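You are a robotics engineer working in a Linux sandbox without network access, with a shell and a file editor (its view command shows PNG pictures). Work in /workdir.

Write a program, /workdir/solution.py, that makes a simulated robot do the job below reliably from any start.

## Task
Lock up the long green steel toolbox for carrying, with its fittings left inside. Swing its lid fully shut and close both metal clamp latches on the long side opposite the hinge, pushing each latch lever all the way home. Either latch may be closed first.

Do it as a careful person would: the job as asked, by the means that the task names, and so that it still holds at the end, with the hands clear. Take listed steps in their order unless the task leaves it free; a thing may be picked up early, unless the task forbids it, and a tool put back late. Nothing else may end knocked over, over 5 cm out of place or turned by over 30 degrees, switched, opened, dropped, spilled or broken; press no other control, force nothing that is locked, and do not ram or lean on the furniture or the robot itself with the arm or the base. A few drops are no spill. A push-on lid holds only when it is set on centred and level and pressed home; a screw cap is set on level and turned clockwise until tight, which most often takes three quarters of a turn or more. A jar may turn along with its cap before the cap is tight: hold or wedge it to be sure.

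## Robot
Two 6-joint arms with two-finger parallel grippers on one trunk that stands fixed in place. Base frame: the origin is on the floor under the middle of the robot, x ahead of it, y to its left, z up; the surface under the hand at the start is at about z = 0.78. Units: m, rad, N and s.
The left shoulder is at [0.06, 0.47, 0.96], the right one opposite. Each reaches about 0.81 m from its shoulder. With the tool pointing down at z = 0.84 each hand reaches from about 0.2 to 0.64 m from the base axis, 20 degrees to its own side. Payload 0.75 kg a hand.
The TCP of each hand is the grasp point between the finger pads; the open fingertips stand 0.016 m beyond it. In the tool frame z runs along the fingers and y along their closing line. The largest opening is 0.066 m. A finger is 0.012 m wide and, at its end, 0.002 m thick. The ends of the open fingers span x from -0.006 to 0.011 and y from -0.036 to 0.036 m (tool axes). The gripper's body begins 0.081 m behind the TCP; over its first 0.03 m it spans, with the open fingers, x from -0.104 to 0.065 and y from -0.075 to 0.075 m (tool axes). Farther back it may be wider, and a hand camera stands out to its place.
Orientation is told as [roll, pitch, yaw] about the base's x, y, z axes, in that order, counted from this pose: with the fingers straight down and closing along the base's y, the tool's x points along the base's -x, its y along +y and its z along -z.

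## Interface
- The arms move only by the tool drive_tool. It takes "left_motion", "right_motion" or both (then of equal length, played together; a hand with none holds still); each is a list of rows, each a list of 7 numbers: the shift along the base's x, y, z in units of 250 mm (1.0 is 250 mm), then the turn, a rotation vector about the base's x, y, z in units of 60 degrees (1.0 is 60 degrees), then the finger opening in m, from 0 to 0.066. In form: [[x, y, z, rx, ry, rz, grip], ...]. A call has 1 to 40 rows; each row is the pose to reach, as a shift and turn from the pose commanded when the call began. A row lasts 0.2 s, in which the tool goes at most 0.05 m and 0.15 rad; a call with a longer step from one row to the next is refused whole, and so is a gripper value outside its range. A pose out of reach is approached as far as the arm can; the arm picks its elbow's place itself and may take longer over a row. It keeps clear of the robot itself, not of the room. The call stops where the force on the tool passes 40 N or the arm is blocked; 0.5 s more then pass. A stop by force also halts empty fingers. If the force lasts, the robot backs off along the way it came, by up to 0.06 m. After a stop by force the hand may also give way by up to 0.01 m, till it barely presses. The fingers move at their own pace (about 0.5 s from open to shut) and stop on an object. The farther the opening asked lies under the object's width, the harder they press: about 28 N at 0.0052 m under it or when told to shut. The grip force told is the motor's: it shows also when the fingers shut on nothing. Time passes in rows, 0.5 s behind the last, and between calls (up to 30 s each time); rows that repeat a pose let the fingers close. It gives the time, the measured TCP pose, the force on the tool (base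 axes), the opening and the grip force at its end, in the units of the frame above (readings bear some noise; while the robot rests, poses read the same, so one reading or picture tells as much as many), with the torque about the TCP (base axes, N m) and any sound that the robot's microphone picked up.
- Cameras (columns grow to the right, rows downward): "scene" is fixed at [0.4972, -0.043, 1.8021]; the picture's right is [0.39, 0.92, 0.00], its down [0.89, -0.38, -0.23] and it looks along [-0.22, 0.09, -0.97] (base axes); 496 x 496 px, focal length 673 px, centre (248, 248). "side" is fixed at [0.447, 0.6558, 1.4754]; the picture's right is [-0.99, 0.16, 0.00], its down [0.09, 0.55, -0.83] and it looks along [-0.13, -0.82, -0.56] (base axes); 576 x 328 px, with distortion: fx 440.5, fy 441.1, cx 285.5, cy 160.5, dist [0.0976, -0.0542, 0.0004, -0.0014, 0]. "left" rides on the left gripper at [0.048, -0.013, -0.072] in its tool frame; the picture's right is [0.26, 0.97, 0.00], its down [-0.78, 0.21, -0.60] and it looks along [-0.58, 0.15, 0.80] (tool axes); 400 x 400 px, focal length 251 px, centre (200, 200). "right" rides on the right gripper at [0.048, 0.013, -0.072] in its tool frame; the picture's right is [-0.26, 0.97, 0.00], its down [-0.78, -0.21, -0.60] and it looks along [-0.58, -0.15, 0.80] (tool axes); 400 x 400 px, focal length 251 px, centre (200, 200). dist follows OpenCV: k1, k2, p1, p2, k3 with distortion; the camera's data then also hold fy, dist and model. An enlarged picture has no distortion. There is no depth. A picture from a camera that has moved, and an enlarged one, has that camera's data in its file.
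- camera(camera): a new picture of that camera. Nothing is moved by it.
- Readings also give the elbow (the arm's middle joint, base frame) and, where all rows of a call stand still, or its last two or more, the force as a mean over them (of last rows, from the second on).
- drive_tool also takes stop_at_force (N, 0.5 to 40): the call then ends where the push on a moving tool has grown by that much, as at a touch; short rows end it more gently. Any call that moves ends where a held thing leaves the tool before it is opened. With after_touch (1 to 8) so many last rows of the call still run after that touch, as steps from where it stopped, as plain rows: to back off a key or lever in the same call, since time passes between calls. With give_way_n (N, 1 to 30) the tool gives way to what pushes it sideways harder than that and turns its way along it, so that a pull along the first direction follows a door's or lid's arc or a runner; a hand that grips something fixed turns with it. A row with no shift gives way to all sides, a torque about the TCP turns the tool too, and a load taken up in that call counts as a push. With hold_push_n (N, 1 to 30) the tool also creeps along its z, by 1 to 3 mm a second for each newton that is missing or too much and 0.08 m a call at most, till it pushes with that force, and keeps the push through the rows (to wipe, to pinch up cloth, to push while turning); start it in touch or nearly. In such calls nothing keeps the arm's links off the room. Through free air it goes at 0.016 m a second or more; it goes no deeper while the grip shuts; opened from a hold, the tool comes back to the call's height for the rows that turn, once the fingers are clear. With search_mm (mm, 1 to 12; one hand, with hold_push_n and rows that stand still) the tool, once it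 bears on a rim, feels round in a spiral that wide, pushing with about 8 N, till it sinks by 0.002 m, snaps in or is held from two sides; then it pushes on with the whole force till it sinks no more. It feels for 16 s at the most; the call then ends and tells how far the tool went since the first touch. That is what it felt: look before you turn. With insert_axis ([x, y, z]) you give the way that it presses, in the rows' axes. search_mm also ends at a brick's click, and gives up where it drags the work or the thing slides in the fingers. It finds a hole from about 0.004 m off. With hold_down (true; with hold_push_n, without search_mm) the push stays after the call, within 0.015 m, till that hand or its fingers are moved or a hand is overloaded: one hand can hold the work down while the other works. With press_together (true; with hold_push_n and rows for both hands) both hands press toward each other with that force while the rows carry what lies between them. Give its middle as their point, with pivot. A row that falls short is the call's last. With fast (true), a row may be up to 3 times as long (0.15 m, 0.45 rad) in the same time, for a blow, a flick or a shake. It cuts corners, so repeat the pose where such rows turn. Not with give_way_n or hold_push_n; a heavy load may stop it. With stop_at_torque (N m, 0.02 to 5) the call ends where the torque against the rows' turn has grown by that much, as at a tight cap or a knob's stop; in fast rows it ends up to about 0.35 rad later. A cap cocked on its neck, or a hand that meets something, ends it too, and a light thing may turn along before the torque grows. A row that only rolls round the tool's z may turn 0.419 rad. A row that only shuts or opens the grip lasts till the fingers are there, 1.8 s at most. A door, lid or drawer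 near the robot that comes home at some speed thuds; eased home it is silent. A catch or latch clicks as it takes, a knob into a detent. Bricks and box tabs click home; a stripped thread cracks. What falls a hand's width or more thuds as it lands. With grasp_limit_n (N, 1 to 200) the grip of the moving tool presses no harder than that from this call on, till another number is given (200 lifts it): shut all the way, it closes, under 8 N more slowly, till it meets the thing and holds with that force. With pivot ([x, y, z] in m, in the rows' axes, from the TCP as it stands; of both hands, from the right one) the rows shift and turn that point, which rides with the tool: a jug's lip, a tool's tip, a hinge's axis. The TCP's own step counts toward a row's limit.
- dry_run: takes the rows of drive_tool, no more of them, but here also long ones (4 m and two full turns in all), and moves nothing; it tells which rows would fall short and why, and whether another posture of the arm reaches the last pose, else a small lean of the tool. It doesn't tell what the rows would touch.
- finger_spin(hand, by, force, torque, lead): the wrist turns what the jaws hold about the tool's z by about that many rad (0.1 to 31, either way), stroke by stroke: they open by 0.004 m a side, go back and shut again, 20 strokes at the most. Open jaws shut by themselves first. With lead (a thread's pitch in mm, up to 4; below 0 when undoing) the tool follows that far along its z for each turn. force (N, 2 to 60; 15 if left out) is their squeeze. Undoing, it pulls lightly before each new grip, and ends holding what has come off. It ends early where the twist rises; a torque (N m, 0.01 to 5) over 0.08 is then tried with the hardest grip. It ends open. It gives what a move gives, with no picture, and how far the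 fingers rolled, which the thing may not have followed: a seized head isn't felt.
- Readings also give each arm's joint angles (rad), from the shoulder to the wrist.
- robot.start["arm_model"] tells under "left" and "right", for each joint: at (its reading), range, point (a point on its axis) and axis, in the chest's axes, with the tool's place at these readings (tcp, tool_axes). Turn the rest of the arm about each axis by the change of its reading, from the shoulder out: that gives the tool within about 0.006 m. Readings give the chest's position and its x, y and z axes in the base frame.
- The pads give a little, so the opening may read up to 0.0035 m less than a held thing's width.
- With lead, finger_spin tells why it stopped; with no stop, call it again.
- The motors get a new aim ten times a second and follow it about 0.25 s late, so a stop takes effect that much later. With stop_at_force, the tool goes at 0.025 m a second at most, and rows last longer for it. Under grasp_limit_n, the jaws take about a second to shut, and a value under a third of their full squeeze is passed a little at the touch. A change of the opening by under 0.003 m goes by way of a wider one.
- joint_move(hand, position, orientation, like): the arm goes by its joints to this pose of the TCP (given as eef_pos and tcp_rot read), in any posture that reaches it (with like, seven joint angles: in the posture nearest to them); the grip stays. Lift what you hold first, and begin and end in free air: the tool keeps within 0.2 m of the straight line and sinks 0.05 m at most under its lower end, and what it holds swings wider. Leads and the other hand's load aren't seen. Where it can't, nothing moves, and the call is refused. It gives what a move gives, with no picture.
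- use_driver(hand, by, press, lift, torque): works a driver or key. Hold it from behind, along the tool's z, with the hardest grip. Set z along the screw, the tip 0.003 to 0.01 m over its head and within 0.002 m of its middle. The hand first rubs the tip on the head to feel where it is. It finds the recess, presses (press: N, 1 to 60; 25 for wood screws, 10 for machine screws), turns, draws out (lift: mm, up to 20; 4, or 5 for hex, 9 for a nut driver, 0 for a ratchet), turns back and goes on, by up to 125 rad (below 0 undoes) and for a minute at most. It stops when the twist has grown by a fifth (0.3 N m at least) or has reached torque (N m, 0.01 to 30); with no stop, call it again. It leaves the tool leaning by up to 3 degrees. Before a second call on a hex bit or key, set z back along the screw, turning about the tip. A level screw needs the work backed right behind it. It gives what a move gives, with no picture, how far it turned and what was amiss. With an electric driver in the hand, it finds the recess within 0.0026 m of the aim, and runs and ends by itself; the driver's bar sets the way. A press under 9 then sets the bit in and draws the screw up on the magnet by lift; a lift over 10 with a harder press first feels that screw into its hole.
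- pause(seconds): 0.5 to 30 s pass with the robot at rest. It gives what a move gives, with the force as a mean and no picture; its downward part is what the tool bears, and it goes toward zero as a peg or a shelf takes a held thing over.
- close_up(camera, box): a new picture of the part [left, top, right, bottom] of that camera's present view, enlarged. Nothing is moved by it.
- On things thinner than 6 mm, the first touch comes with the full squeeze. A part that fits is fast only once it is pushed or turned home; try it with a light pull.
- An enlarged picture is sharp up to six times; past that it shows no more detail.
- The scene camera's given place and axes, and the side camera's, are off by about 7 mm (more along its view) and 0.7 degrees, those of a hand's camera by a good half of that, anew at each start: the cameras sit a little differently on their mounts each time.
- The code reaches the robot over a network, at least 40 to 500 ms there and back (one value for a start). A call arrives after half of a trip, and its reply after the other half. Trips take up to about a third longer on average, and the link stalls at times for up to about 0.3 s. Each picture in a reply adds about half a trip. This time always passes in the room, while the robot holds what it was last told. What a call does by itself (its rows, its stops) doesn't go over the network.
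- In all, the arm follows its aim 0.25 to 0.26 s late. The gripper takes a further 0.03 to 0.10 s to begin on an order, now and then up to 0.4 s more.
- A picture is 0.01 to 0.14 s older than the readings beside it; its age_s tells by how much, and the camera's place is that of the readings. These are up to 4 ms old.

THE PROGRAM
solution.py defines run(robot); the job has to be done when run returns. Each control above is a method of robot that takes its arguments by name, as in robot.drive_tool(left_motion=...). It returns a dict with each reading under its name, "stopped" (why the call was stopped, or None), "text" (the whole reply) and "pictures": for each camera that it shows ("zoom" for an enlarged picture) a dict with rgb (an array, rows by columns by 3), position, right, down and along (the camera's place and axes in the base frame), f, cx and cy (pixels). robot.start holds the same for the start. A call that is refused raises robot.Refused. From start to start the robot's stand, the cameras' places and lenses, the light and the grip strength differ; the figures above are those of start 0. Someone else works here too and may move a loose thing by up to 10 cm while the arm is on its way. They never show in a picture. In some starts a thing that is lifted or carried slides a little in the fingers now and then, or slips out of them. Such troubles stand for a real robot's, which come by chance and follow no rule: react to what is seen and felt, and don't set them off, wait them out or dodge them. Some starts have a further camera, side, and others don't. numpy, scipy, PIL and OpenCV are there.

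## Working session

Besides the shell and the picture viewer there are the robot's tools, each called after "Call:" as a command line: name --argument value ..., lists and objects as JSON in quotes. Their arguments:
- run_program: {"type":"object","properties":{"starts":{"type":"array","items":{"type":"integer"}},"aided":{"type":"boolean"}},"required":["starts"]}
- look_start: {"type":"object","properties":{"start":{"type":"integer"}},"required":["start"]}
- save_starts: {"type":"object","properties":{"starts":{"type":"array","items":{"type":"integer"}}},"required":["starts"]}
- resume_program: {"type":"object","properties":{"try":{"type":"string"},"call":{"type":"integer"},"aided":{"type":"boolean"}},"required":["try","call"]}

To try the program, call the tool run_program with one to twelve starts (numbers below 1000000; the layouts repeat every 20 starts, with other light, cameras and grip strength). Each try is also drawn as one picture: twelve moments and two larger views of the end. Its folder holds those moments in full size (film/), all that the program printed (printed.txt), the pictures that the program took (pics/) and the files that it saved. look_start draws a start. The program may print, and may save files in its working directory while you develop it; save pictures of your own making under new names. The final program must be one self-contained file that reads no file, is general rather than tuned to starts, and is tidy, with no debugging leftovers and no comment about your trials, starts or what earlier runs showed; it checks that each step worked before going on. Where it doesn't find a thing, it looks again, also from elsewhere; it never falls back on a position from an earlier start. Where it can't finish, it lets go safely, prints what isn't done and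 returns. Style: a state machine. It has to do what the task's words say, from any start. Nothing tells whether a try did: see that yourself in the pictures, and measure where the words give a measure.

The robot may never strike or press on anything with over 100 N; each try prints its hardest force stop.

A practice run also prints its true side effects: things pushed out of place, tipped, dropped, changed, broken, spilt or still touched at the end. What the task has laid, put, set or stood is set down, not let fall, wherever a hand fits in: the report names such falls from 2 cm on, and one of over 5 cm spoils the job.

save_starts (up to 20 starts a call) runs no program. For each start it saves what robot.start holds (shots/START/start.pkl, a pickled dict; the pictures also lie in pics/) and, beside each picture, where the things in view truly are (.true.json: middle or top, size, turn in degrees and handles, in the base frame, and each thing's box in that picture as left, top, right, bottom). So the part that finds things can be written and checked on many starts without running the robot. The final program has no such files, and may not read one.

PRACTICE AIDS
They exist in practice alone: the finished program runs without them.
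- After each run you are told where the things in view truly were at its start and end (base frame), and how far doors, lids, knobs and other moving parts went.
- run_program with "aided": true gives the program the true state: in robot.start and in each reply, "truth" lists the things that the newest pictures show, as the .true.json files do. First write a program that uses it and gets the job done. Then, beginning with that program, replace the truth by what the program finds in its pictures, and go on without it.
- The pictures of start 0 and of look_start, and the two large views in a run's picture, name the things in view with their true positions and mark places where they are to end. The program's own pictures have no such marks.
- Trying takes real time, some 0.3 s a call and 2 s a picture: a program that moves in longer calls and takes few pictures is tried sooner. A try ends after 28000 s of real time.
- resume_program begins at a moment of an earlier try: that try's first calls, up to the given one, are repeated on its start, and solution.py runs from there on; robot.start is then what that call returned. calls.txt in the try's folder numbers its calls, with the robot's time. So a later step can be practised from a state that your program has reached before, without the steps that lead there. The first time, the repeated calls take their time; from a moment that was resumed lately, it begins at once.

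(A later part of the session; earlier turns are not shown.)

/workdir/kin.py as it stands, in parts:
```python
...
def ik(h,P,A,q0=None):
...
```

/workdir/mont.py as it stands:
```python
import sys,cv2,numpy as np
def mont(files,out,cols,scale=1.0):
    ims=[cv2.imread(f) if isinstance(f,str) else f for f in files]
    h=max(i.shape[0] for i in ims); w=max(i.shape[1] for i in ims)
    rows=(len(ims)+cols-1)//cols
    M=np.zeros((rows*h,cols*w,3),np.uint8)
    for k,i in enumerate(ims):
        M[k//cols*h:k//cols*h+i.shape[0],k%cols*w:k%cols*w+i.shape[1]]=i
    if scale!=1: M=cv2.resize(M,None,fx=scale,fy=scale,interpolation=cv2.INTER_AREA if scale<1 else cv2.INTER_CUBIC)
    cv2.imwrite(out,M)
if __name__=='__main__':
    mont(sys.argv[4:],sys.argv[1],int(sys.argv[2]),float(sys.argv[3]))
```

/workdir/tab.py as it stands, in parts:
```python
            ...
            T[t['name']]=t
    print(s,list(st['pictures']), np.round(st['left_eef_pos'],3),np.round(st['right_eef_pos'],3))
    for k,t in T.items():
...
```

View /workdir/v/a.png

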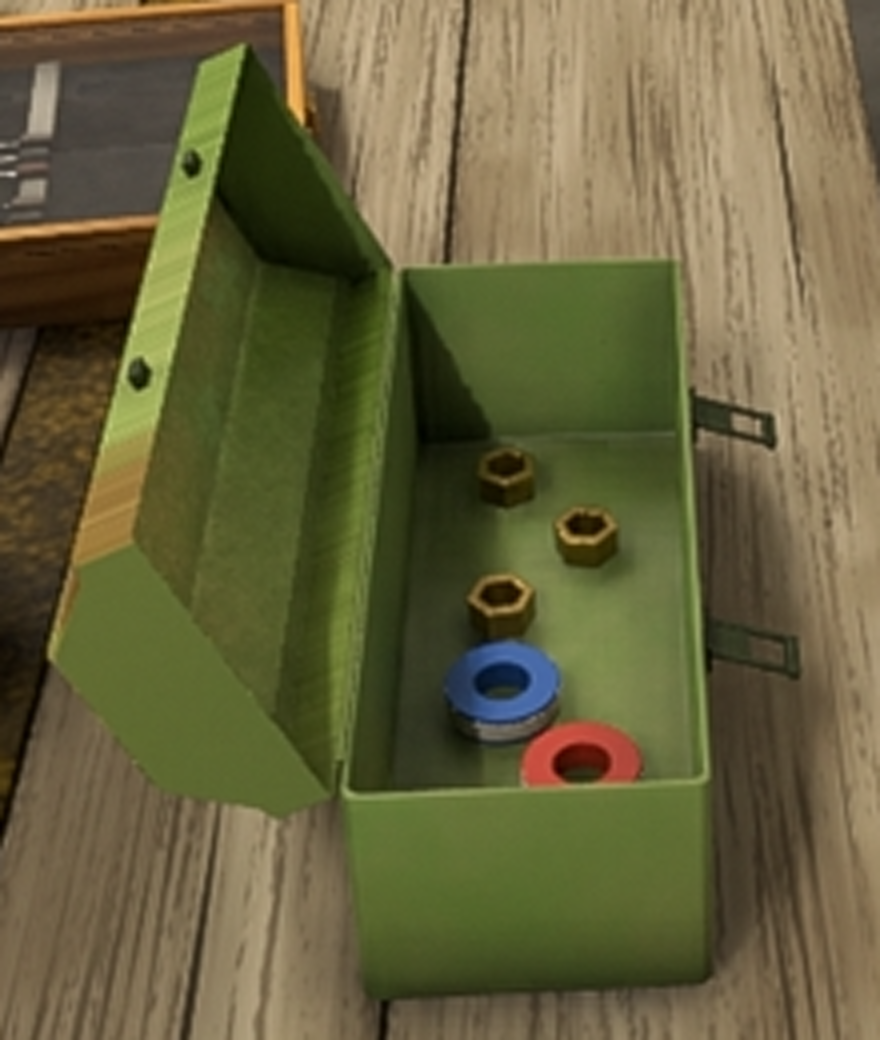

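```bash
cd /workdir; cat > meas.py <<'E'
import json,numpy as np
from scipy.spatial.transform import Rotation as Rot
from scipy.optimize import least_squares
c=json.load(open('runs/002_start1/pics/002_zoom.json'))
R=np.array([c['right'],c['down'],c['along']]);C=np.array(c['position'])
px=lambda u,v:np.array([180+(u+.5)/4,60+(v+.5)/4])
y0=-.05
K=[((.379,y0+.187,.892),(709,783)),((.521,y0+.187,.892),(343,797)),((.379,y0-.187,.892),(679,260)),((.521,y0-.187,.892),(399,268)),((.379,y0+.187,.78),(712,982)),((.521,y0+.187,.78),(365,999))]
def cam(x): return Rot.from_rotvec(x[:3]).as_matrix()@R,C+x[3:]
def f(x):
    r,p=cam(x);o=[]
    for P,u in K:
        d=r@(np.array(P)-p);o+=list(c['f']*d[:2]/d[2]+[c['cx'],c['cy']]-px(*u))
    return np.r_[o,x[:3]/.012*.5,x[3:]/.007*.5]
s=least_squares(f,np.zeros(6));print(s.x,s.fun.round(2))
r,p=cam(s.x)
def bp(u,v,y):
    q=px(u,v);d=r.T@np.r_[(q-[c['cx'],c['cy']])/c['f'],1];return p+d*(y-p[1])/d[1]
a=np.radians(115);e=np.array([-np.cos(a),0,np.sin(a)]);n=np.array([np.sin(a),0,np.cos(a)])
for u in [(134,541),(77,567),(50,655),(158,789),(250,805),(281,819),(335,795)]:
    P=bp(*u,y0+.187)-[.522,0,.892];print(u,(P@e).round(4),(P@n).round(4))
for u in [(245,42),(200,64),(392,266)]:
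    P=bp(*u,y0-.187)-[.522,0,.892];print(u,(P@e).round(4),(P@n).round(4))
for u,y in [((140,373),.035),((191,162),-.125)]:
    P=bp(*u,y)-[.522,0,.892];print('keeper',u,(P@e).round(4),(P@n).round(4))
for u,y in [((800,677),.046),((796,636),.024),((775,446),-.114)]:
    P=bp(*u,y)-[.373,0,.876];print('latch',P,np.hypot(P[0],P[2]))
E
python3 meas.py
```

```text
[-0.00172923 -0.00395985 -0.00095905  0.00089592  0.00365352  0.01148338] [ 0.18 -0.51 -0.19 -0.06 -0.01 -0.15  0.15  0.11  0.11  0.36 -0.21  0.2
 -0.07 -0.16 -0.04  0.06  0.26  0.82]
(134, 541) 0.1433 0.0031
(77, 567) 0.1426 0.0273
(50, 655) 0.112 0.0583
(158, 789) 0.0363 0.0586
(250, 805) 0.0126 0.0322
(281, 819) 0.0006 0.0255
(335, 795) 0.0017 0.001
(245, 42) 0.1472 0.0019
(200, 64) 0.1465 0.0273
(392, 266) 0.0027 0.0018
keeper (140, 373) 0.1505 0.0131
keeper (191, 162) 0.1519 0.0127
latch [-0.03596526  0.046      -0.01420621] 0.03866932374033823
latch [-0.03578499  0.024      -0.0105586 ] 0.03731018230671304
latch [-0.03546263 -0.114      -0.0120637 ] 0.03745838713561044
```

```bash
cd /workdir; cat > lib.py <<'E'
import numpy as np, time
from scipy.spatial.transform import Rotation as Rot, Slerp
R0=np.diag([-1.,1,-1])
def frame(z,y):
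    z=np.array(z,float);z/=np.linalg.norm(z);y=np.array(y,float);y=y-z*(y@z);y/=np.linalg.norm(y)
    return np.c_[np.cross(y,z),y,z]
class Rig:
    def __init__(s,robot):
        s.r=robot; s.o=robot.start; s.cmd={}; s.grip={}; s.T={}
        s.take(robot.start)
        for h in('left','right'):
            s.cmd[h]=s.pose(h); s.grip[h]=0.066 if s.o[h+'_grip_width']>0.06 else (0 if s.o[h+'_grip_width']<0.003 else s.o[h+'_grip_width'])
    def take(s,o):
        if 'left_eef_pos' in o: s.o=o
        for t in o.get('truth',[]): s.T[t['name']]=t
        return o
    def pose(s,h):
        return np.array(s.o[h+'_eef_pos']),Rot.from_euler('xyz',s.o[h+'_tcp_rot']).as_matrix()@R0
    def rows(s,h,way,step,turn):
        p0,r0=s.cmd[h]; p,r=p0,r0; out=[]
        for P,A,g in way:
            P=np.array(P,float);rv=Rot.from_matrix(A@r.T).as_rotvec()
            n=max(1,int(np.ceil(max(np.linalg.norm(P-p)/step,np.linalg.norm(rv)/turn))))
            for k in range(1,n+1):
                out.append((p+(P-p)*k/n,Rot.from_rotvec(rv*k/n).as_matrix()@r,g))
            p,r=P,A
        return out
    def go(s,h,way,step=0.03,turn=0.12,say='',**kw):
        pts=s.rows(h,way,step,turn)
        while pts:
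            part,pts=pts[:40],pts[40:]
            p0,r0=s.cmd[h]
            rows=[[*((P-p0)/.25),*(Rot.from_matrix(A@r0.T).as_rotvec()/np.radians(60)),g] for P,A,g in part]
            o=s.take(s.r.drive_tool(**{h+'_motion':[[float(v) for v in r] for r in rows]},**kw))
            s.grip[h]=part[-1][2]
            want=part[-1][:2]
            if o['stopped']:
                s.cmd[h]=s.pose(h); break
            s.cmd[h]=want
        s.report(h,say,want,o)
        return o
    def report(s,h,say,want,o):
        p,r=s.pose(h)
        extra=[l for l in o['text'].split('\n') if not l.startswith(('left_','right_','chest','t:','left joints','right joints'))]
        print(f"[{say}] t={o['t']} {h} p={p.round(4)} err={((p-want[0])*1000).round(1)} rerr={np.degrees(Rot.from_matrix(r@want[1].T).as_rotvec()).round(1)} F={o[h+'_wrist_force']} g={o[h+'_grip_width']} {s.state()} {o['stopped'] or ''} {extra or ''}")
    def state(s):
        T=s.T
        if not T: return ''
        g=lambda k,f: T.get(k,{}).get(f)
        return f"lid={g('green toolbox lid','now')} R={g('front green toolbox latch','now')} L={g('rear green toolbox latch','now')} box={g('hip-roof toolbox','centre')},{g('hip-roof toolbox','yaw')}"
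    def cam(s,c):
        return s.take(s.r.camera(camera=c))['pictures'][c]
    def zoom(s,c,p,half):
        k=s.r.start['pictures'].get(c) if c in('scene','side') and 'pictures' in s.r.start and c in s.r.start['pictures'] else s.cam(c)
        d=np.array(p)-k['position'];z=d@k['along'];u=k['cx']+k['f']*(d@k['right'])/z;v=k['cy']+k['f']*(d@k['down'])/z
        r=k['f']*half/z;H,W=k['rgb'].shape[:2];ru=r*W/H
        u=np.clip(u,ru,W-ru);v=np.clip(v,r,H-r)
        return s.take(s.r.close_up(camera=c,box=[int(u-ru),int(v-r),int(u+ru),int(v+r)]))['pictures']['zoom']
def lidpt(hinge,a,e,n):
    a=np.radians(a);return np.array(hinge)+e*np.array([-np.cos(a),0,np.sin(a)])+n*np.array([np.sin(a),0,np.cos(a)])
E
cat > t.py <<'E'
from kin import *
from lib import lidpt
for y0 in (0,0.05,-0.05):
  for z,y in [((0,-1,-.6),(1,0,0)),((.3,-1,-.6),(1,0,0)),((.6,-1,-.8),(1,0,0)),((0,-1,-1),(1,0,0))]:
    A=frame(z,y);q=None;s=''
    for a in (125,115,90,60,30,0):
        P=lidpt((.522,y0+.17,.892),a,.125,.07)
        q,e=ik('left',P,A,q);s+=f' {a}:{e*1000:.0f}'
        if a in(115,0): s+=str(q.round(1))
    print(y0,z,s)
E
python3 t.py
```

```text
0 (0, -1, -0.6)  125:5 115:1[ 0.2  1.2  0.   0.1  1.   1.5 -1.3] 90:24 60:67 30:118 0:163[ 0.4  1.2  0.   0.   1.   2.  -1.1]
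0 (0.3, -1, -0.6)  125:0 115:0[ 0.2  0.8  0.   1.   1.1  1.  -1.6] 90:0 60:0 30:0 0:0[ 0.4  0.1  0.   2.2  1.5  0.7 -2.2]
0 (0.6, -1, -0.8)  125:0 115:0[ 0.3  0.6  0.   1.2  0.9  0.7 -1.6] 90:0 60:0 30:0 0:0[ 0.6  0.   0.   2.2  1.6  0.4 -2.2]
0 (0, -1, -1)  125:15 115:10[ 0.3  1.1  0.   0.2  0.7  1.5 -1.2] 90:0 60:0 30:0 0:0[ 0.4  0.2  0.   1.9  0.9  0.9 -1.7]
0.05 (0, -1, -0.6)  125:0 115:0[ 0.1  1.   0.   0.6  1.   1.5 -1.5] 90:0 60:0 30:0 0:0[ 0.2  0.2  0.   2.1  1.2  1.1 -2.1]
0.05 (0.3, -1, -0.6)  125:0 115:0[ 0.2  0.7  0.   1.1  1.1  1.1 -1.7] 90:0 60:0 30:0 0:0[ 0.3  0.   0.   2.2  1.5  0.8 -2.2]
0.05 (0.6, -1, -0.8)  125:0 115:0[ 0.2  0.6  0.   1.3  1.   0.8 -1.7] 90:0 60:0 30:0 0:0[ 0.4 -0.1  0.   2.3  1.5  0.5 -2.2]
0.05 (0, -1, -1)  125:7 115:2[ 0.2  1.1  0.   0.2  0.8  1.6 -1.3] 90:0 60:0 30:0 0:0[ 0.3  0.1  0.   2.   0.9  1.  -1.8]
-0.05 (0, -1, -0.6)  125:14 115:8[ 0.3  1.2  0.   0.2  1.   1.4 -1.2] 90:14 60:56 30:105 0:148[ 0.5  1.2  0.   0.   0.9  1.9 -1. ]
-0.05 (0.3, -1, -0.6)  125:0 115:0[ 0.3  0.8  0.   0.9  1.   1.  -1.5] 90:0 60:0 30:0 0:0[ 0.6  0.2  0.   2.1  1.6  0.6 -2.2]
-0.05 (0.6, -1, -0.8)  125:0 115:0[ 0.4  0.7  0.   1.1  0.9  0.7 -1.4] 90:0 60:0 30:0 0:0[ 0.7  0.1  0.   2.1  1.6  0.3 -2.1]
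-0.05 (0, -1, -1)  125:25 115:20[ 0.3  1.1  0.   0.2  0.7  1.4 -1.2] 90:0 60:38 30:86 0:130[ 0.6  1.1  0.   0.   0.7  2.  -0.9]
```

```bash
cd /workdir; cat > exp.py <<'E'
def run(robot):
    g=Rig(robot); h='left'
    H=np.array(g.T['green toolbox lid']['pivot']); y0=H[1]; ye=y0+.187
    g.go('right',[([0.28,-0.25,1.14],R0,.066)])
    A=frame((.4,-1,-.8),(1,0,0))
    L=lambda a,e,n,dy:lidpt(H+[0,.187+dy,0],a,e,n)
    g.go(h,[([0.42,ye+.04,1.14],frame((.4,-.5,-1),(1,1,0)),.066),(L(115,.125,.075,.04)+[0,0,.08],A,.066)],say='over')
    g.cam('left');g.cam('scene');g.cam('side')
    g.go(h,[(L(115,.125,.075,.04),A,0),(L(115,.125,.075,-.01),A,0)],step=.015,say='behind')
    g.cam('left');g.zoom('scene',L(115,.1,.04,0),.12)
    a0=115
    for a in (110,100,90,80,70,60,45,30):
        g.go(h,[(L(b,.125,.05,-.01),A,0) for b in np.linspace(a0,a,6)],step=.01,say=f'push {a}')
        g.cam('scene');print(g.state())
        g.go(h,[(L(a,.125,.08,-.01),A,0)],step=.01,say='back')
        g.cam('scene');print(g.state())
        a0=a
    g.zoom('side',(.45,y0,.92),.15)
    g.zoom('scene',(.45,y0,.92),.22)
E
cat lib.py exp.py > solution.py
```

```text
(no output)
```

Call:
run_program --starts '[3]' --aided true

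```text
start 3: the program ran to its end; ended at 41 s after 42 calls; force stops 0; side effects: green toolbox was pushed out of place; picture: runs/003_start3/film.png
truly, at the start (base frame, m): green toolbox lid middle [0.586, 0.05, 0.942], turned to 115.0 degrees (shut 0.0, open 115.0); front green toolbox latch middle [0.356, -0.025, 0.87], turned to 110.0 degrees (shut 0.0, open 110.0); rear green toolbox latch middle [0.356, 0.135, 0.87], turned to 110.0 degrees (shut 0.0, open 110.0); compression nut middle [0.429, -0.04, 0.792], turned 19.0 degrees; hip-roof toolbox middle [0.45, 0.05, 0.836], turned 0.0 degrees; thread tape spool middle [0.432, 0.125, 0.791], turned -1.0 degrees; compression nut middle [0.47, -0.09, 0.792], turned -1.0 degrees; toilet flapper middle [0.45, 0.19, 0.799], turned -1.0 degrees; compression nut middle [0.47, 0.01, 0.792], turned 39.0 degrees; thread tape spool middle [0.468, 0.07, 0.791], turned -1.0 degrees
truly, at the end (base frame, m): green toolbox lid middle [0.485, 0.073, 0.942], turned to 115.0 degrees (shut 0.0, open 115.0); front green toolbox latch middle [0.319, -0.102, 0.87], turned to 110.0 degrees (shut 0.0, open 110.0); rear green toolbox latch middle [0.243, 0.038, 0.87], turned to 110.0 degrees (shut 0.0, open 110.0); toilet flapper middle [0.298, 0.132, 0.799], turned 28.0 degrees; thread tape spool middle [0.371, 0.034, 0.791], turned 28.0 degrees; thread tape spool middle [0.313, 0.066, 0.791], turned 28.0 degrees; hip-roof toolbox middle [0.365, 0.008, 0.836], turned 29.0 degrees; inner red case latch middle [0.642, 0.425, 0.864], turned to 0.0 degrees (shut 0.0, open 110.0); compression nut middle [0.402, -0.018, 0.792], turned 68.0 degrees; tag string middle [0.771, 0.079, 0.977]; carton end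 flap middle [0.793, 0.117, 1.03], turned to -0.1 degrees (shut -70.0, open 40.0); carton bottom flap middle [0.811, 0.148, 0.989], turned to 0.1 degrees (shut -100.0, open 30.0); compression nut middle [0.39, -0.082, 0.792], turned 47.0 degrees; carton top flap middle [0.831, 0.145, 1.036], turned to 0.0 degrees (shut -60.0, open 65.0); compression nut middle [0.449, -0.108, 0.792], turned 27.0 degrees; lot tag middle [0.836, 0.043, 0.952]
truly, parts that move: green toolbox lid turns from 0 (shut) to 115 (open) degrees: 115 at the start, 106.3 to 115 on the way, 115 at the end; front green toolbox latch turns from 0 (shut) to 110 (open) degrees: 110 at the start, 110 to 110 on the way, 110 at the end; rear green toolbox latch turns from 0 (shut) to 110 (open) degrees: 110 at the start, 110 to 110 on the way, 110 at the end; carton bottom flap turns from -100 (shut) to 30 (open) degrees: 0.1 at the start, 0.1 to 0.1 on the way, 0.1 at the end; carton end flap turns from -70 (shut) to 40 (open) degrees: -0.1 at the start, -0.1 to -0.1 on the way, -0.1 at the end; carton top flap turns from -60 (shut) to 65 (open) degrees: 0 at the start, 0 to 0 on the way, 0 at the end; inner red case latch turns from 0 (shut) to 110 (open) degrees: 0 at the start, 0 to 0 on the way, 0 at the end; red case lid turns from 0 (shut) to 100 (open) degrees: -0 at the start, -0 to -0 on the way, -0 at the end
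0158] err=[-2.6  1.6 -1.2] rerr=[-0.2  1.3 -1.1] F=[-19.4, 2.2, -3.0] g=0.0 lid=115.0 R=110.0 L=110.0 box=[0.426, 0.04, 0.836],7.0  
lid=115.0 R=110.0 L=110.0 box=[0.426, 0.04, 0.836],7.0
[push 80] t=23.2 left p=[0.5548 0.2362 1.0067] err=[  5.3   9.2 -17.1] rerr=[ 0.4  2.6 -0.4] F=[21.7, -0.7, -0.6] g=0.0 lid=114.3 R=110.0 L=110.0 box=[0.413, 0.036, 0.836],11.0  
lid=114.2 R=110.0 L=110.0 box=[0.413, 0.036, 0.836],11.0
[back] t=24.6 left p=[0.5759 0.2282 1.0282] err=[-3.2  1.2 -0.8] rerr=[-0.3  1.2 -1.1] F=[-17.4, 1.6, -3.7] g=0.0 lid=115.0 R=110.0 L=110.0 box=[0.413, 0.036, 0.836],11.0  
lid=115.0 R=110.0 L=110.0 box=[0.413, 0.036, 0.836],11.0
[push 70] t=27.1 left p=[0.531  0.235  1.0132] err=[  4.8   8.  -13.4] rerr=[ 0.3  2.4 -0.5] F=[22.1, 0.5, 0.2] g=0.0 lid=114.9 R=110.0 L=110.0 box=[0.401, 0.032, 0.836],15.0  
lid=114.9 R=110.0 L=110.0 box=[0.401, 0.032, 0.836],15.0
[back] t=28.5 left p=[0.5504 0.2287 1.0377] err=[-4.   1.7  0.9] rerr=[-0.2  1.1 -1.1] F=[-16.3, 2.5, -3.4] g=0.0 lid=115.0 R=110.0 L=110.0 box=[0.401, 0.032, 0.836],15.0  
lid=115.0 R=110.0 L=110.0 box=[0.401, 0.032, 0.836],15.0
[push 60] t=30.9 left p=[0.5076 0.2332 1.0171] err=[ 4.8  6.2 -8.2] rerr=[ 0.   2.  -0.4] F=[17.2, -0.9, 1.1] g=0.0 lid=115.0 R=110.0 L=110.0 box=[0.391, 0.028, 0.836],18.0  
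lid=115.0 R=110.0 L=110.0 box=[0.391, 0.027, 0.836],18.0
[back] t=32.5 left p=[0.5255 0.2289 1.0401] err=[-3.3  1.9 -0.2] rerr=[-0.2  1.1 -1.1] F=[-15.6, 2.9, -3.8] g=0.0 lid=115.0 R=110.0 L=110.0 box=[0.391, 0.027, 0.836],18.0  
lid=115.0 R=110.0 L=110.0 box=[0.391, 0.027, 0.836],18.0
[push 45] t=35.1 left p=[0.4743 0.2336 1.0124] err=[ 5.3  6.6 -3.3] rerr=[-0.2  1.6 -0.3] F=[18.7, -1.1, 3.5] g=0.0 lid=115.0 R=110.0 L=110.0 box=[0.378, 0.019, 0.836],23.0  
lid=115.0 R=110.0 L=110.0 box=[0.378, 0.019, 0.836],23.0
[back] t=36.7 left p=[0.4862 0.2286 1.0367] err=[-4.   1.6 -0.3] rerr=[-0.2  1.1 -1.2] F=[-14.2, 2.0, -1.8] g=0.0 lid=115.0 R=110.0 L=110.0 box=[0.377, 0.019, 0.836],23.0  
lid=115.0 R=110.0 L=110.0 box=[0.377, 0.019, 0.836],23.0
[push 30] t=39.3 left p=[0.4446 0.2335 1.0012] err=[5.9 6.5 3.4] rerr=[-0.9  1.4  0.4] F=[18.3, -0.2, 5.6] g=0.0 lid=115.0 R=110.0 L=110.0 box=[0.365, 0.008, 0.836],28.0  
lid=115.0 R=110.0 L=110.0 box=[0.365, 0.008, 0.836],28.0
[back] t=40.7 left p=[0.45   0.2296 1.0218] err=[-3.7  2.6 -2. ] rerr=[-0.2  1.5 -1.1] F=[-9.7, 0.6, -4.2] g=0.0 lid=115.0 R=110.0 L=110.0 box=[0.365, 0.008, 0.836],29.0  
lid=115.0 R=110.0 L=110.0 box=[0.365, 0.008, 0.836],29.0
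```

```bash
cd /workdir; head -16 runs/003_start3/printed.txt; ls runs/003_start3/pics | grep png | head -20; python3 mont.py v/a.png 4 0.9 $(ls runs/003_start3/pics/*.png | sed -n '5,12p')
```

```text
[] t=2.0 right p=[ 0.2818 -0.2478  1.1412] err=[1.8 2.2 1.2] rerr=[-0.2  0.5  0. ] F=[10.5, 11.8, 11.2] g=0.0658 lid=115.0 R=110.0 L=110.0 box=[0.45, 0.05, 0.836],0.0  
[over] t=6.0 left p=[0.6406 0.2811 1.0532] err=[-2.2  4.1 -0.4] rerr=[ 0.2  1.7 -0.5] F=[-22.2, -0.7, -5.9] g=0.0659 lid=115.0 R=110.0 L=110.0 box=[0.45, 0.05, 0.836],0.0  
[behind] t=9.2 left p=[0.6415 0.2375 0.9724] err=[-1.3 10.5 -1.2] rerr=[-0.3  1.4 -0.6] F=[-19.6, 6.3, 0.1] g=0.0 lid=115.0 R=110.0 L=110.0 box=[0.45, 0.05, 0.836],0.0  
[push 110] t=11.8 left p=[0.6165 0.2413 0.9689] err=[  4.8  14.3 -23.5] rerr=[0.3 3.2 0.2] F=[26.6, 1.9, -1.6] g=0.0 lid=113.9 R=110.0 L=110.0 box=[0.438, 0.043, 0.836],3.0  
lid=113.9 R=110.0 L=110.0 box=[0.438, 0.043, 0.836],3.0
[back] t=13.2 left p=[0.636  0.2298 0.9792] err=[-3.9  2.8 -2.9] rerr=[-0.3  1.3 -1.1] F=[-22.2, 3.3, -1.7] g=0.0 lid=115.0 R=110.0 L=110.0 box=[0.437, 0.043, 0.836],3.0  
lid=115.0 R=110.0 L=110.0 box=[0.437, 0.043, 0.836],3.0
[push 100] t=15.6 left p=[0.5963 0.2347 0.9854] err=[  3.4   7.7 -21. ] rerr=[ 0.3  3.2 -0.4] F=[24.8, -2.0, -1.4] g=0.0 lid=107.7 R=110.0 L=110.0 box=[0.432, 0.042, 0.836],5.0  
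lid=107.7 R=110.0 L=110.0 box=[0.432, 0.042, 0.836],5.0
[back] t=17.0 left p=[0.6191 0.2289 0.9995] err=[-3.4  1.9 -1.7] rerr=[-0.3  1.3 -1. ] F=[-19.7, 2.9, -2.1] g=0.0 lid=115.0 R=110.0 L=110.0 box=[0.432, 0.041, 0.836],5.0  
lid=115.0 R=110.0 L=110.0 box=[0.432, 0.041, 0.836],5.0
[push 90] t=19.4 left p=[0.5766 0.2335 0.9993] err=[  4.6   6.5 -17.7] rerr=[ 0.2  2.9 -0.5] F=[23.3, -1.4, -0.7] g=0.0 lid=106.4 R=110.0 L=110.0 box=[0.427, 0.04, 0.836],7.0  
lid=106.3 R=110.0 L=110.0 box=[0.427, 0.04, 0.836],7.0
[back] t=20.8 left p=[0.5994 0.2286 1.0158] err=[-2.6  1.6 -1.2] rerr=[-0.2  1.3 -1.1] F=[-19.4, 2.2, -3.0] g=0.0 lid=115.0 R=110.0 L=110.0 box=[0.426, 0.04, 0.836],7.0  
lid=115.0 R=110.0 L=110.0 box=[0.426, 0.04, 0.836],7.0
[push 80] t=23.2 left p=[0.5548 0.2362 1.0067] err=[  5.3   9.2 -17.1] rerr=[ 0.4  2.6 -0.4] F=[21.7, -0.7, -0.6] g=0.0 lid=114.3 R=110.0 L=110.0 box=[0.413, 0.036, 0.836],11.0  
000_left.png
000_right.png
000_scene.png
000_side.png
004_left.png
005_scene.png
006_side.png
008_left.png
009_zoom.png
012_scene.png
014_scene.png
016_scene.png
018_scene.png
020_scene.png
022_scene.png
024_scene.png
026_scene.png
028_scene.png
030_scene.png
032_scene.png
```

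View /workdir/v/a.png

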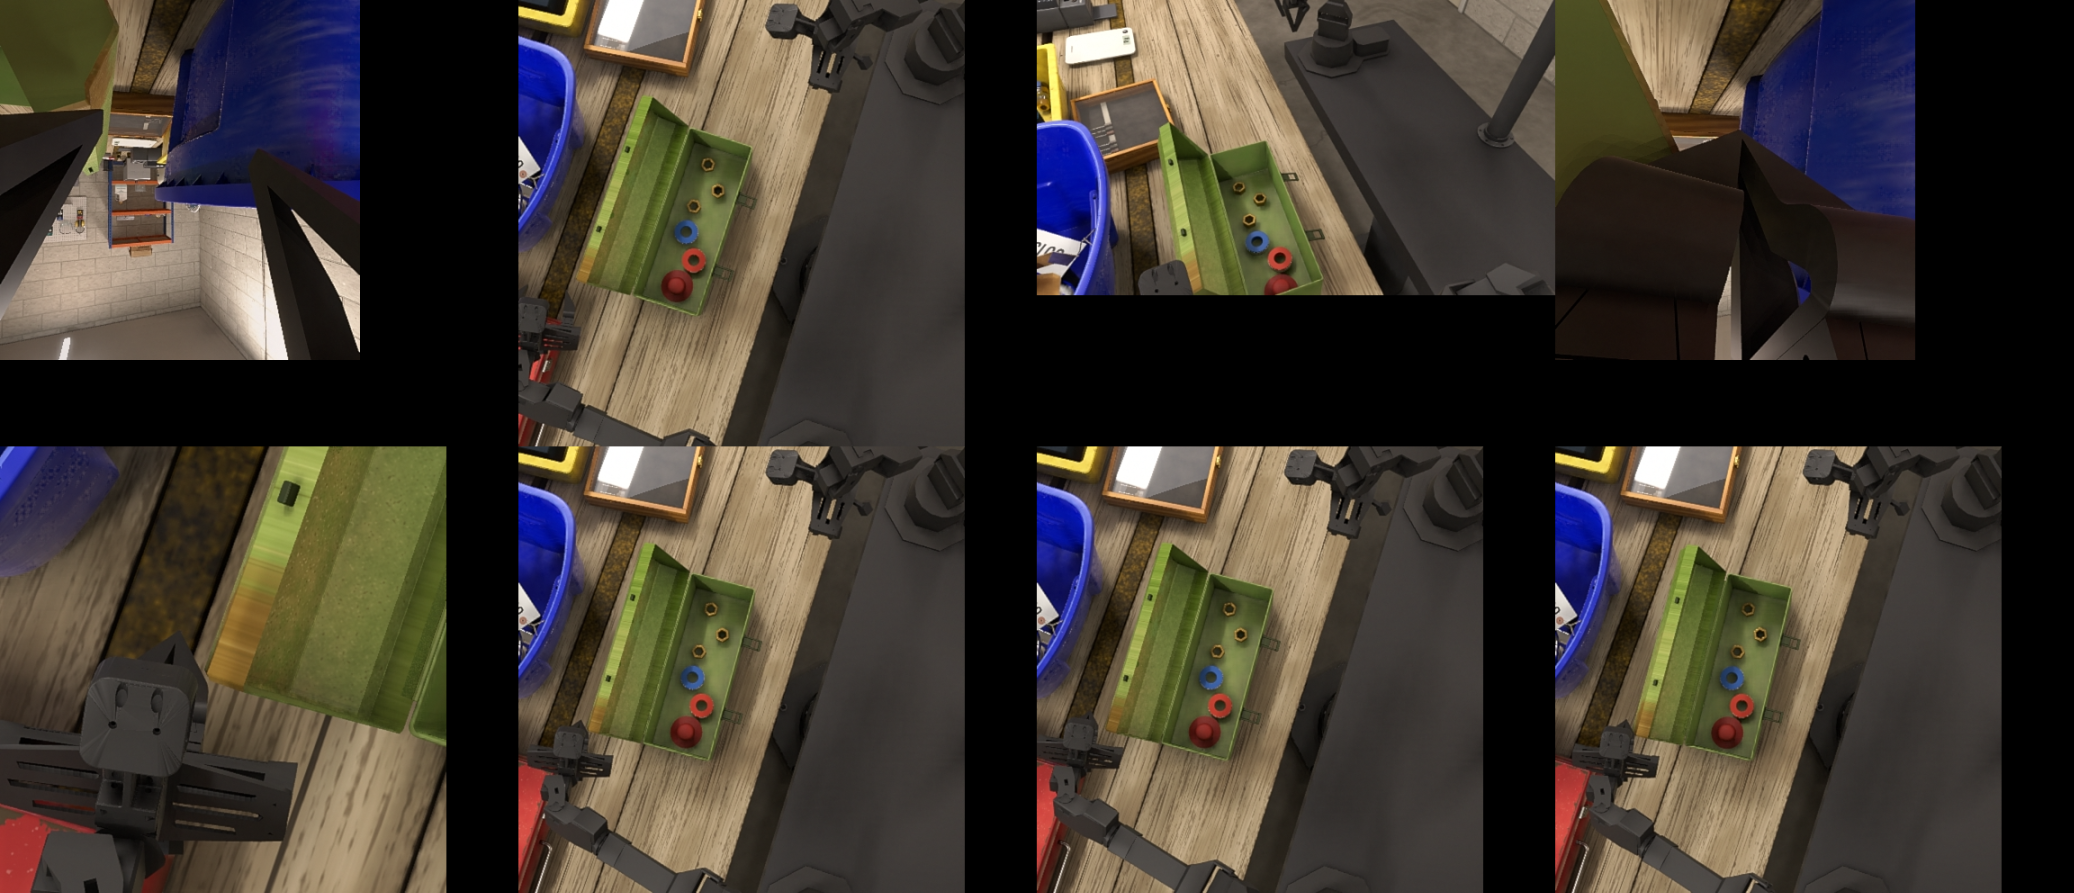

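```bash
cd /workdir; cat > exp.py <<'E'
import pickle
def run(robot):
    g=Rig(robot); log=[]
    def go(h,P,A,say='',**kw):
        o=g.go(h,[(P,A,0)],say=say,**kw)
        log.append((h,np.array(P),A,o[h+'_joint angles'],g.pose(h),o[h+'_wrist_force'],o[h+'_torque']))
    g.go('right',[([0.28,-0.3,1.14],R0,.066)])
    h='left'
    A=frame((.45,-.8,-.4),(1,0,0))
    go(h,[.42,.26,1.1],frame((.4,-.5,-1),(1,1,0)))
    go(h,[.55,.26,1.05],A)
    H=[.522,.27,.892]
    for a in list(range(115,-1,-15))+list(range(20,116,30)):
        go(h,lidpt(H,a,.105,.028),A,f'a{a}',step=.01)
    go(h,[.42,.26,1.05],A)
    for B,c in ((frame((.6,-.3,-.7),(0,1,0)),[.3,.1,.98]),(frame((.7,0,-.7),(0,1,0)),[.3,.05,.96])):
        go(h,c,B)
        for ax in range(3):
            for d in (.02,.01,0,-.02,-.01,0):
                P=np.array(c);P[ax]+=d;go(h,P,B,f'{ax} {d}',step=.01)
    pickle.dump((robot.start['arm_model'],log),open('log.pkl','wb'))
E
cat lib.py exp.py > solution.py
```

```text
(no output)
```

Call:
run_program --starts '[2]'

```text
start 2: the program ran to its end; ended at 65 s after 54 calls; force stops 0; side effects: none; picture: runs/004_start2/film.png
truly, at the start (base frame, m): green toolbox lid middle [0.586, 0.0, 0.942], turned to 115.0 degrees (shut 0.0, open 115.0); front green toolbox latch middle [0.356, -0.075, 0.87], turned to 110.0 degrees (shut 0.0, open 110.0); rear green toolbox latch middle [0.356, 0.085, 0.87], turned to 110.0 degrees (shut 0.0, open 110.0); compression nut middle [0.429, -0.09, 0.792], turned 19.0 degrees; hip-roof toolbox middle [0.45, 0.0, 0.836], turned 0.0 degrees; thread tape spool middle [0.431, 0.075, 0.791], turned -1.0 degrees; toilet flapper middle [0.45, 0.14, 0.799], turned -1.0 degrees; compression nut middle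 [0.47, -0.14, 0.792], turned -1.0 degrees; compression nut middle [0.47, -0.04, 0.792], turned 39.0 degrees; thread tape spool middle [0.468, 0.02, 0.791], turned -1.0 degrees
truly, at the end (base frame, m): green toolbox lid middle [0.586, 0.0, 0.942], turned to 115.0 degrees (shut 0.0, open 115.0); front green toolbox latch middle [0.356, -0.075, 0.87], turned to 110.0 degrees (shut 0.0, open 110.0); rear green toolbox latch middle [0.356, 0.085, 0.87], turned to 110.0 degrees (shut 0.0, open 110.0); toilet flapper middle [0.45, 0.14, 0.799], turned -1.0 degrees; thread tape spool middle [0.431, 0.075, 0.791], turned -1.0 degrees; hip-roof toolbox middle [0.45, 0.0, 0.836], turned 0.0 degrees; thread tape spool middle [0.468, 0.02, 0.791], turned -1.0 degrees; compression nut middle [0.47, -0.04, 0.792], turned 39.0 degrees; compression nut middle [0.429, -0.09, 0.792], turned 19.0 degrees; inner red case latch middle [0.642, 0.375, 0.864], turned to 0.0 degrees (shut 0.0, open 110.0); compression nut middle [0.47, -0.14, 0.792], turned -1.0 degrees; carton end flap middle [0.793, 0.067, 1.03], turned to -0.1 degrees (shut -70.0, open 40.0)
truly, parts that move: green toolbox lid turns from 0 (shut) to 115 (open) degrees: 115 at the start, 115 to 115 on the way, 115 at the end; front green toolbox latch turns from 0 (shut) to 110 (open) degrees: 110 at the start, 110 to 110 on the way, 110 at the end; rear green toolbox latch turns from 0 (shut) to 110 (open) degrees: 110 at the start, 110 to 110 on the way, 110 at the end; inner red case latch turns from 0 (shut) to 110 (open) degrees: 0 at the start, 0 to 0 on the way, 0 at the end; carton end flap turns from -70 (shut) to 40 (open) degrees: -0.1 at the start, -0.1 to -0.1 on the way, -0.1 at the end; carton bottom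 flap turns from -100 (shut) to 30 (open) degrees: 0.1 at the start, 0.1 to 0.1 on the way, 0.1 at the end; carton top flap turns from -60 (shut) to 65 (open) degrees: 0 at the start, 0 to 0 on the way, 0 at the end; red case lid turns from 0 (shut) to 100 (open) degrees: -0 at the start, -0 to -0 on the way, -0 at the end
.7  48.9] rerr=[ -7.2  -9.5 -41.8] F=[-3.5, 1.8, -8.1] g=0.0002   ["left hand out of reach, approached as far as the arm can: row 1 (row 1: the arm can't take that pose from this posture; short by 0.016 m and 0.087 rad)"]
[0 0.02] t=47.5 left p=[0.3791 0.187  1.0173] err=[ 59.1 137.   57.3] rerr=[ -7.2 -10.5 -41.9] F=[-11.5, 5.6, -2.3] g=0.0002   
[0 0.01] t=48.4 left p=[0.3744 0.1845 1.014 ] err=[ 64.4 134.5  54. ] rerr=[ -7.3  -9.8 -41.8] F=[10.7, -7.0, 3.1] g=0.0002   
[0 0] t=49.4 left p=[0.3646 0.1846 1.0126] err=[ 64.6 134.6  52.6] rerr=[ -7.2  -9.6 -41.8] F=[11.5, -9.1, 1.0] g=0.0002   
[0 -0.02] t=50.6 left p=[0.3454 0.1844 1.0157] err=[ 65.4 134.4  55.7] rerr=[ -7.4 -10.  -41.5] F=[10.4, -9.4, -1.7] g=0.0002   
[0 -0.01] t=51.8 left p=[0.3483 0.1875 1.0156] err=[ 58.3 137.5  55.6] rerr=[ -7.  -10.1 -41.9] F=[-9.4, 8.7, -2.0] g=0.0002   
[0 0] t=52.7 left p=[0.3584 0.1868 1.016 ] err=[ 58.4 136.8  56. ] rerr=[ -6.9 -10.1 -42.1] F=[-10.5, 9.7, -1.6] g=0.0002   
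[1 0.02] t=53.9 left p=[0.3644 0.2026 1.0153] err=[ 64.4 132.6  55.3] rerr=[ -7.  -10.2 -42. ] F=[9.3, -11.2, -0.9] g=0.0002   
[1 0.01] t=55.1 left p=[0.3598 0.1982 1.0151] err=[ 59.8 138.2  55.1] rerr=[ -7.3  -9.9 -41.7] F=[-7.6, 7.2, -2.3] g=0.0002   
[1 0] t=56.1 left p=[0.3596 0.1887 1.0164] err=[ 59.6 138.7  56.4] rerr=[ -7.4 -10.  -41.6] F=[-8.5, 9.2, -0.8] g=0.0002   
[1 -0.02] t=57.0 left p=[0.3612 0.1689 1.0181] err=[ 61.2 138.9  58.1] rerr=[ -7.8 -10.3 -41.5] F=[-9.1, 9.5, -4.1] g=0.0002   
[1 -0.01] t=58.0 left p=[0.3627 0.1722 1.0158] err=[ 62.7 132.2  55.8] rerr=[ -6.9 -10.2 -41.9] F=[8.4, -9.2, 1.7] g=0.0002   
[1 0] t=59.0 left p=[0.3632 0.1821 1.0133] err=[ 63.2 132.1  53.3] rerr=[ -6.8  -9.8 -41.9] F=[11.2, -10.2, 1.0] g=0.0002   
[2 0.02] t=60.1 left p=[0.3607 0.186  1.0259] err=[ 60.7 136.   45.9] rerr=[ -6.7  -9.2 -42. ] F=[0.4, -0.9, -10.8] g=0.0002   
[2 0.01] t=61.1 left p=[0.3626 0.184  1.0296] err=[ 62.6 134.   59.6] rerr=[ -7.4 -10.4 -41.9] F=[5.5, -3.7, 6.0] g=0.0002   
[2 0] t=62.1 left p=[0.3617 0.1845 1.0239] err=[ 61.7 134.5  63.9] rerr=[ -7.6 -11.  -42.2] F=[2.0, -0.9, 8.0] g=0.0002   
[2 -0.02] t=63.3 left p=[0.362  0.1843 1.0051] err=[ 62.  134.3  65.1] rerr=[ -7.1 -11.  -41.7] F=[2.4, 0.0, 6.6] g=0.0002   
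[2 -0.01] t=64.3 left p=[0.3601 0.1865 1.0005] err=[ 60.1 136.5  50.5] rerr=[ -6.9  -9.7 -42. ] F=[-5.0, -1.0, -6.9] g=0.0002   
[2 0] t=65.3 left p=[0.3611 0.1869 1.0063] err=[ 61.1 136.9  46.3] rerr=[ -6.9  -9.2 -41.8] F=[-2.4, -2.1, -11.2] g=0.0002
```

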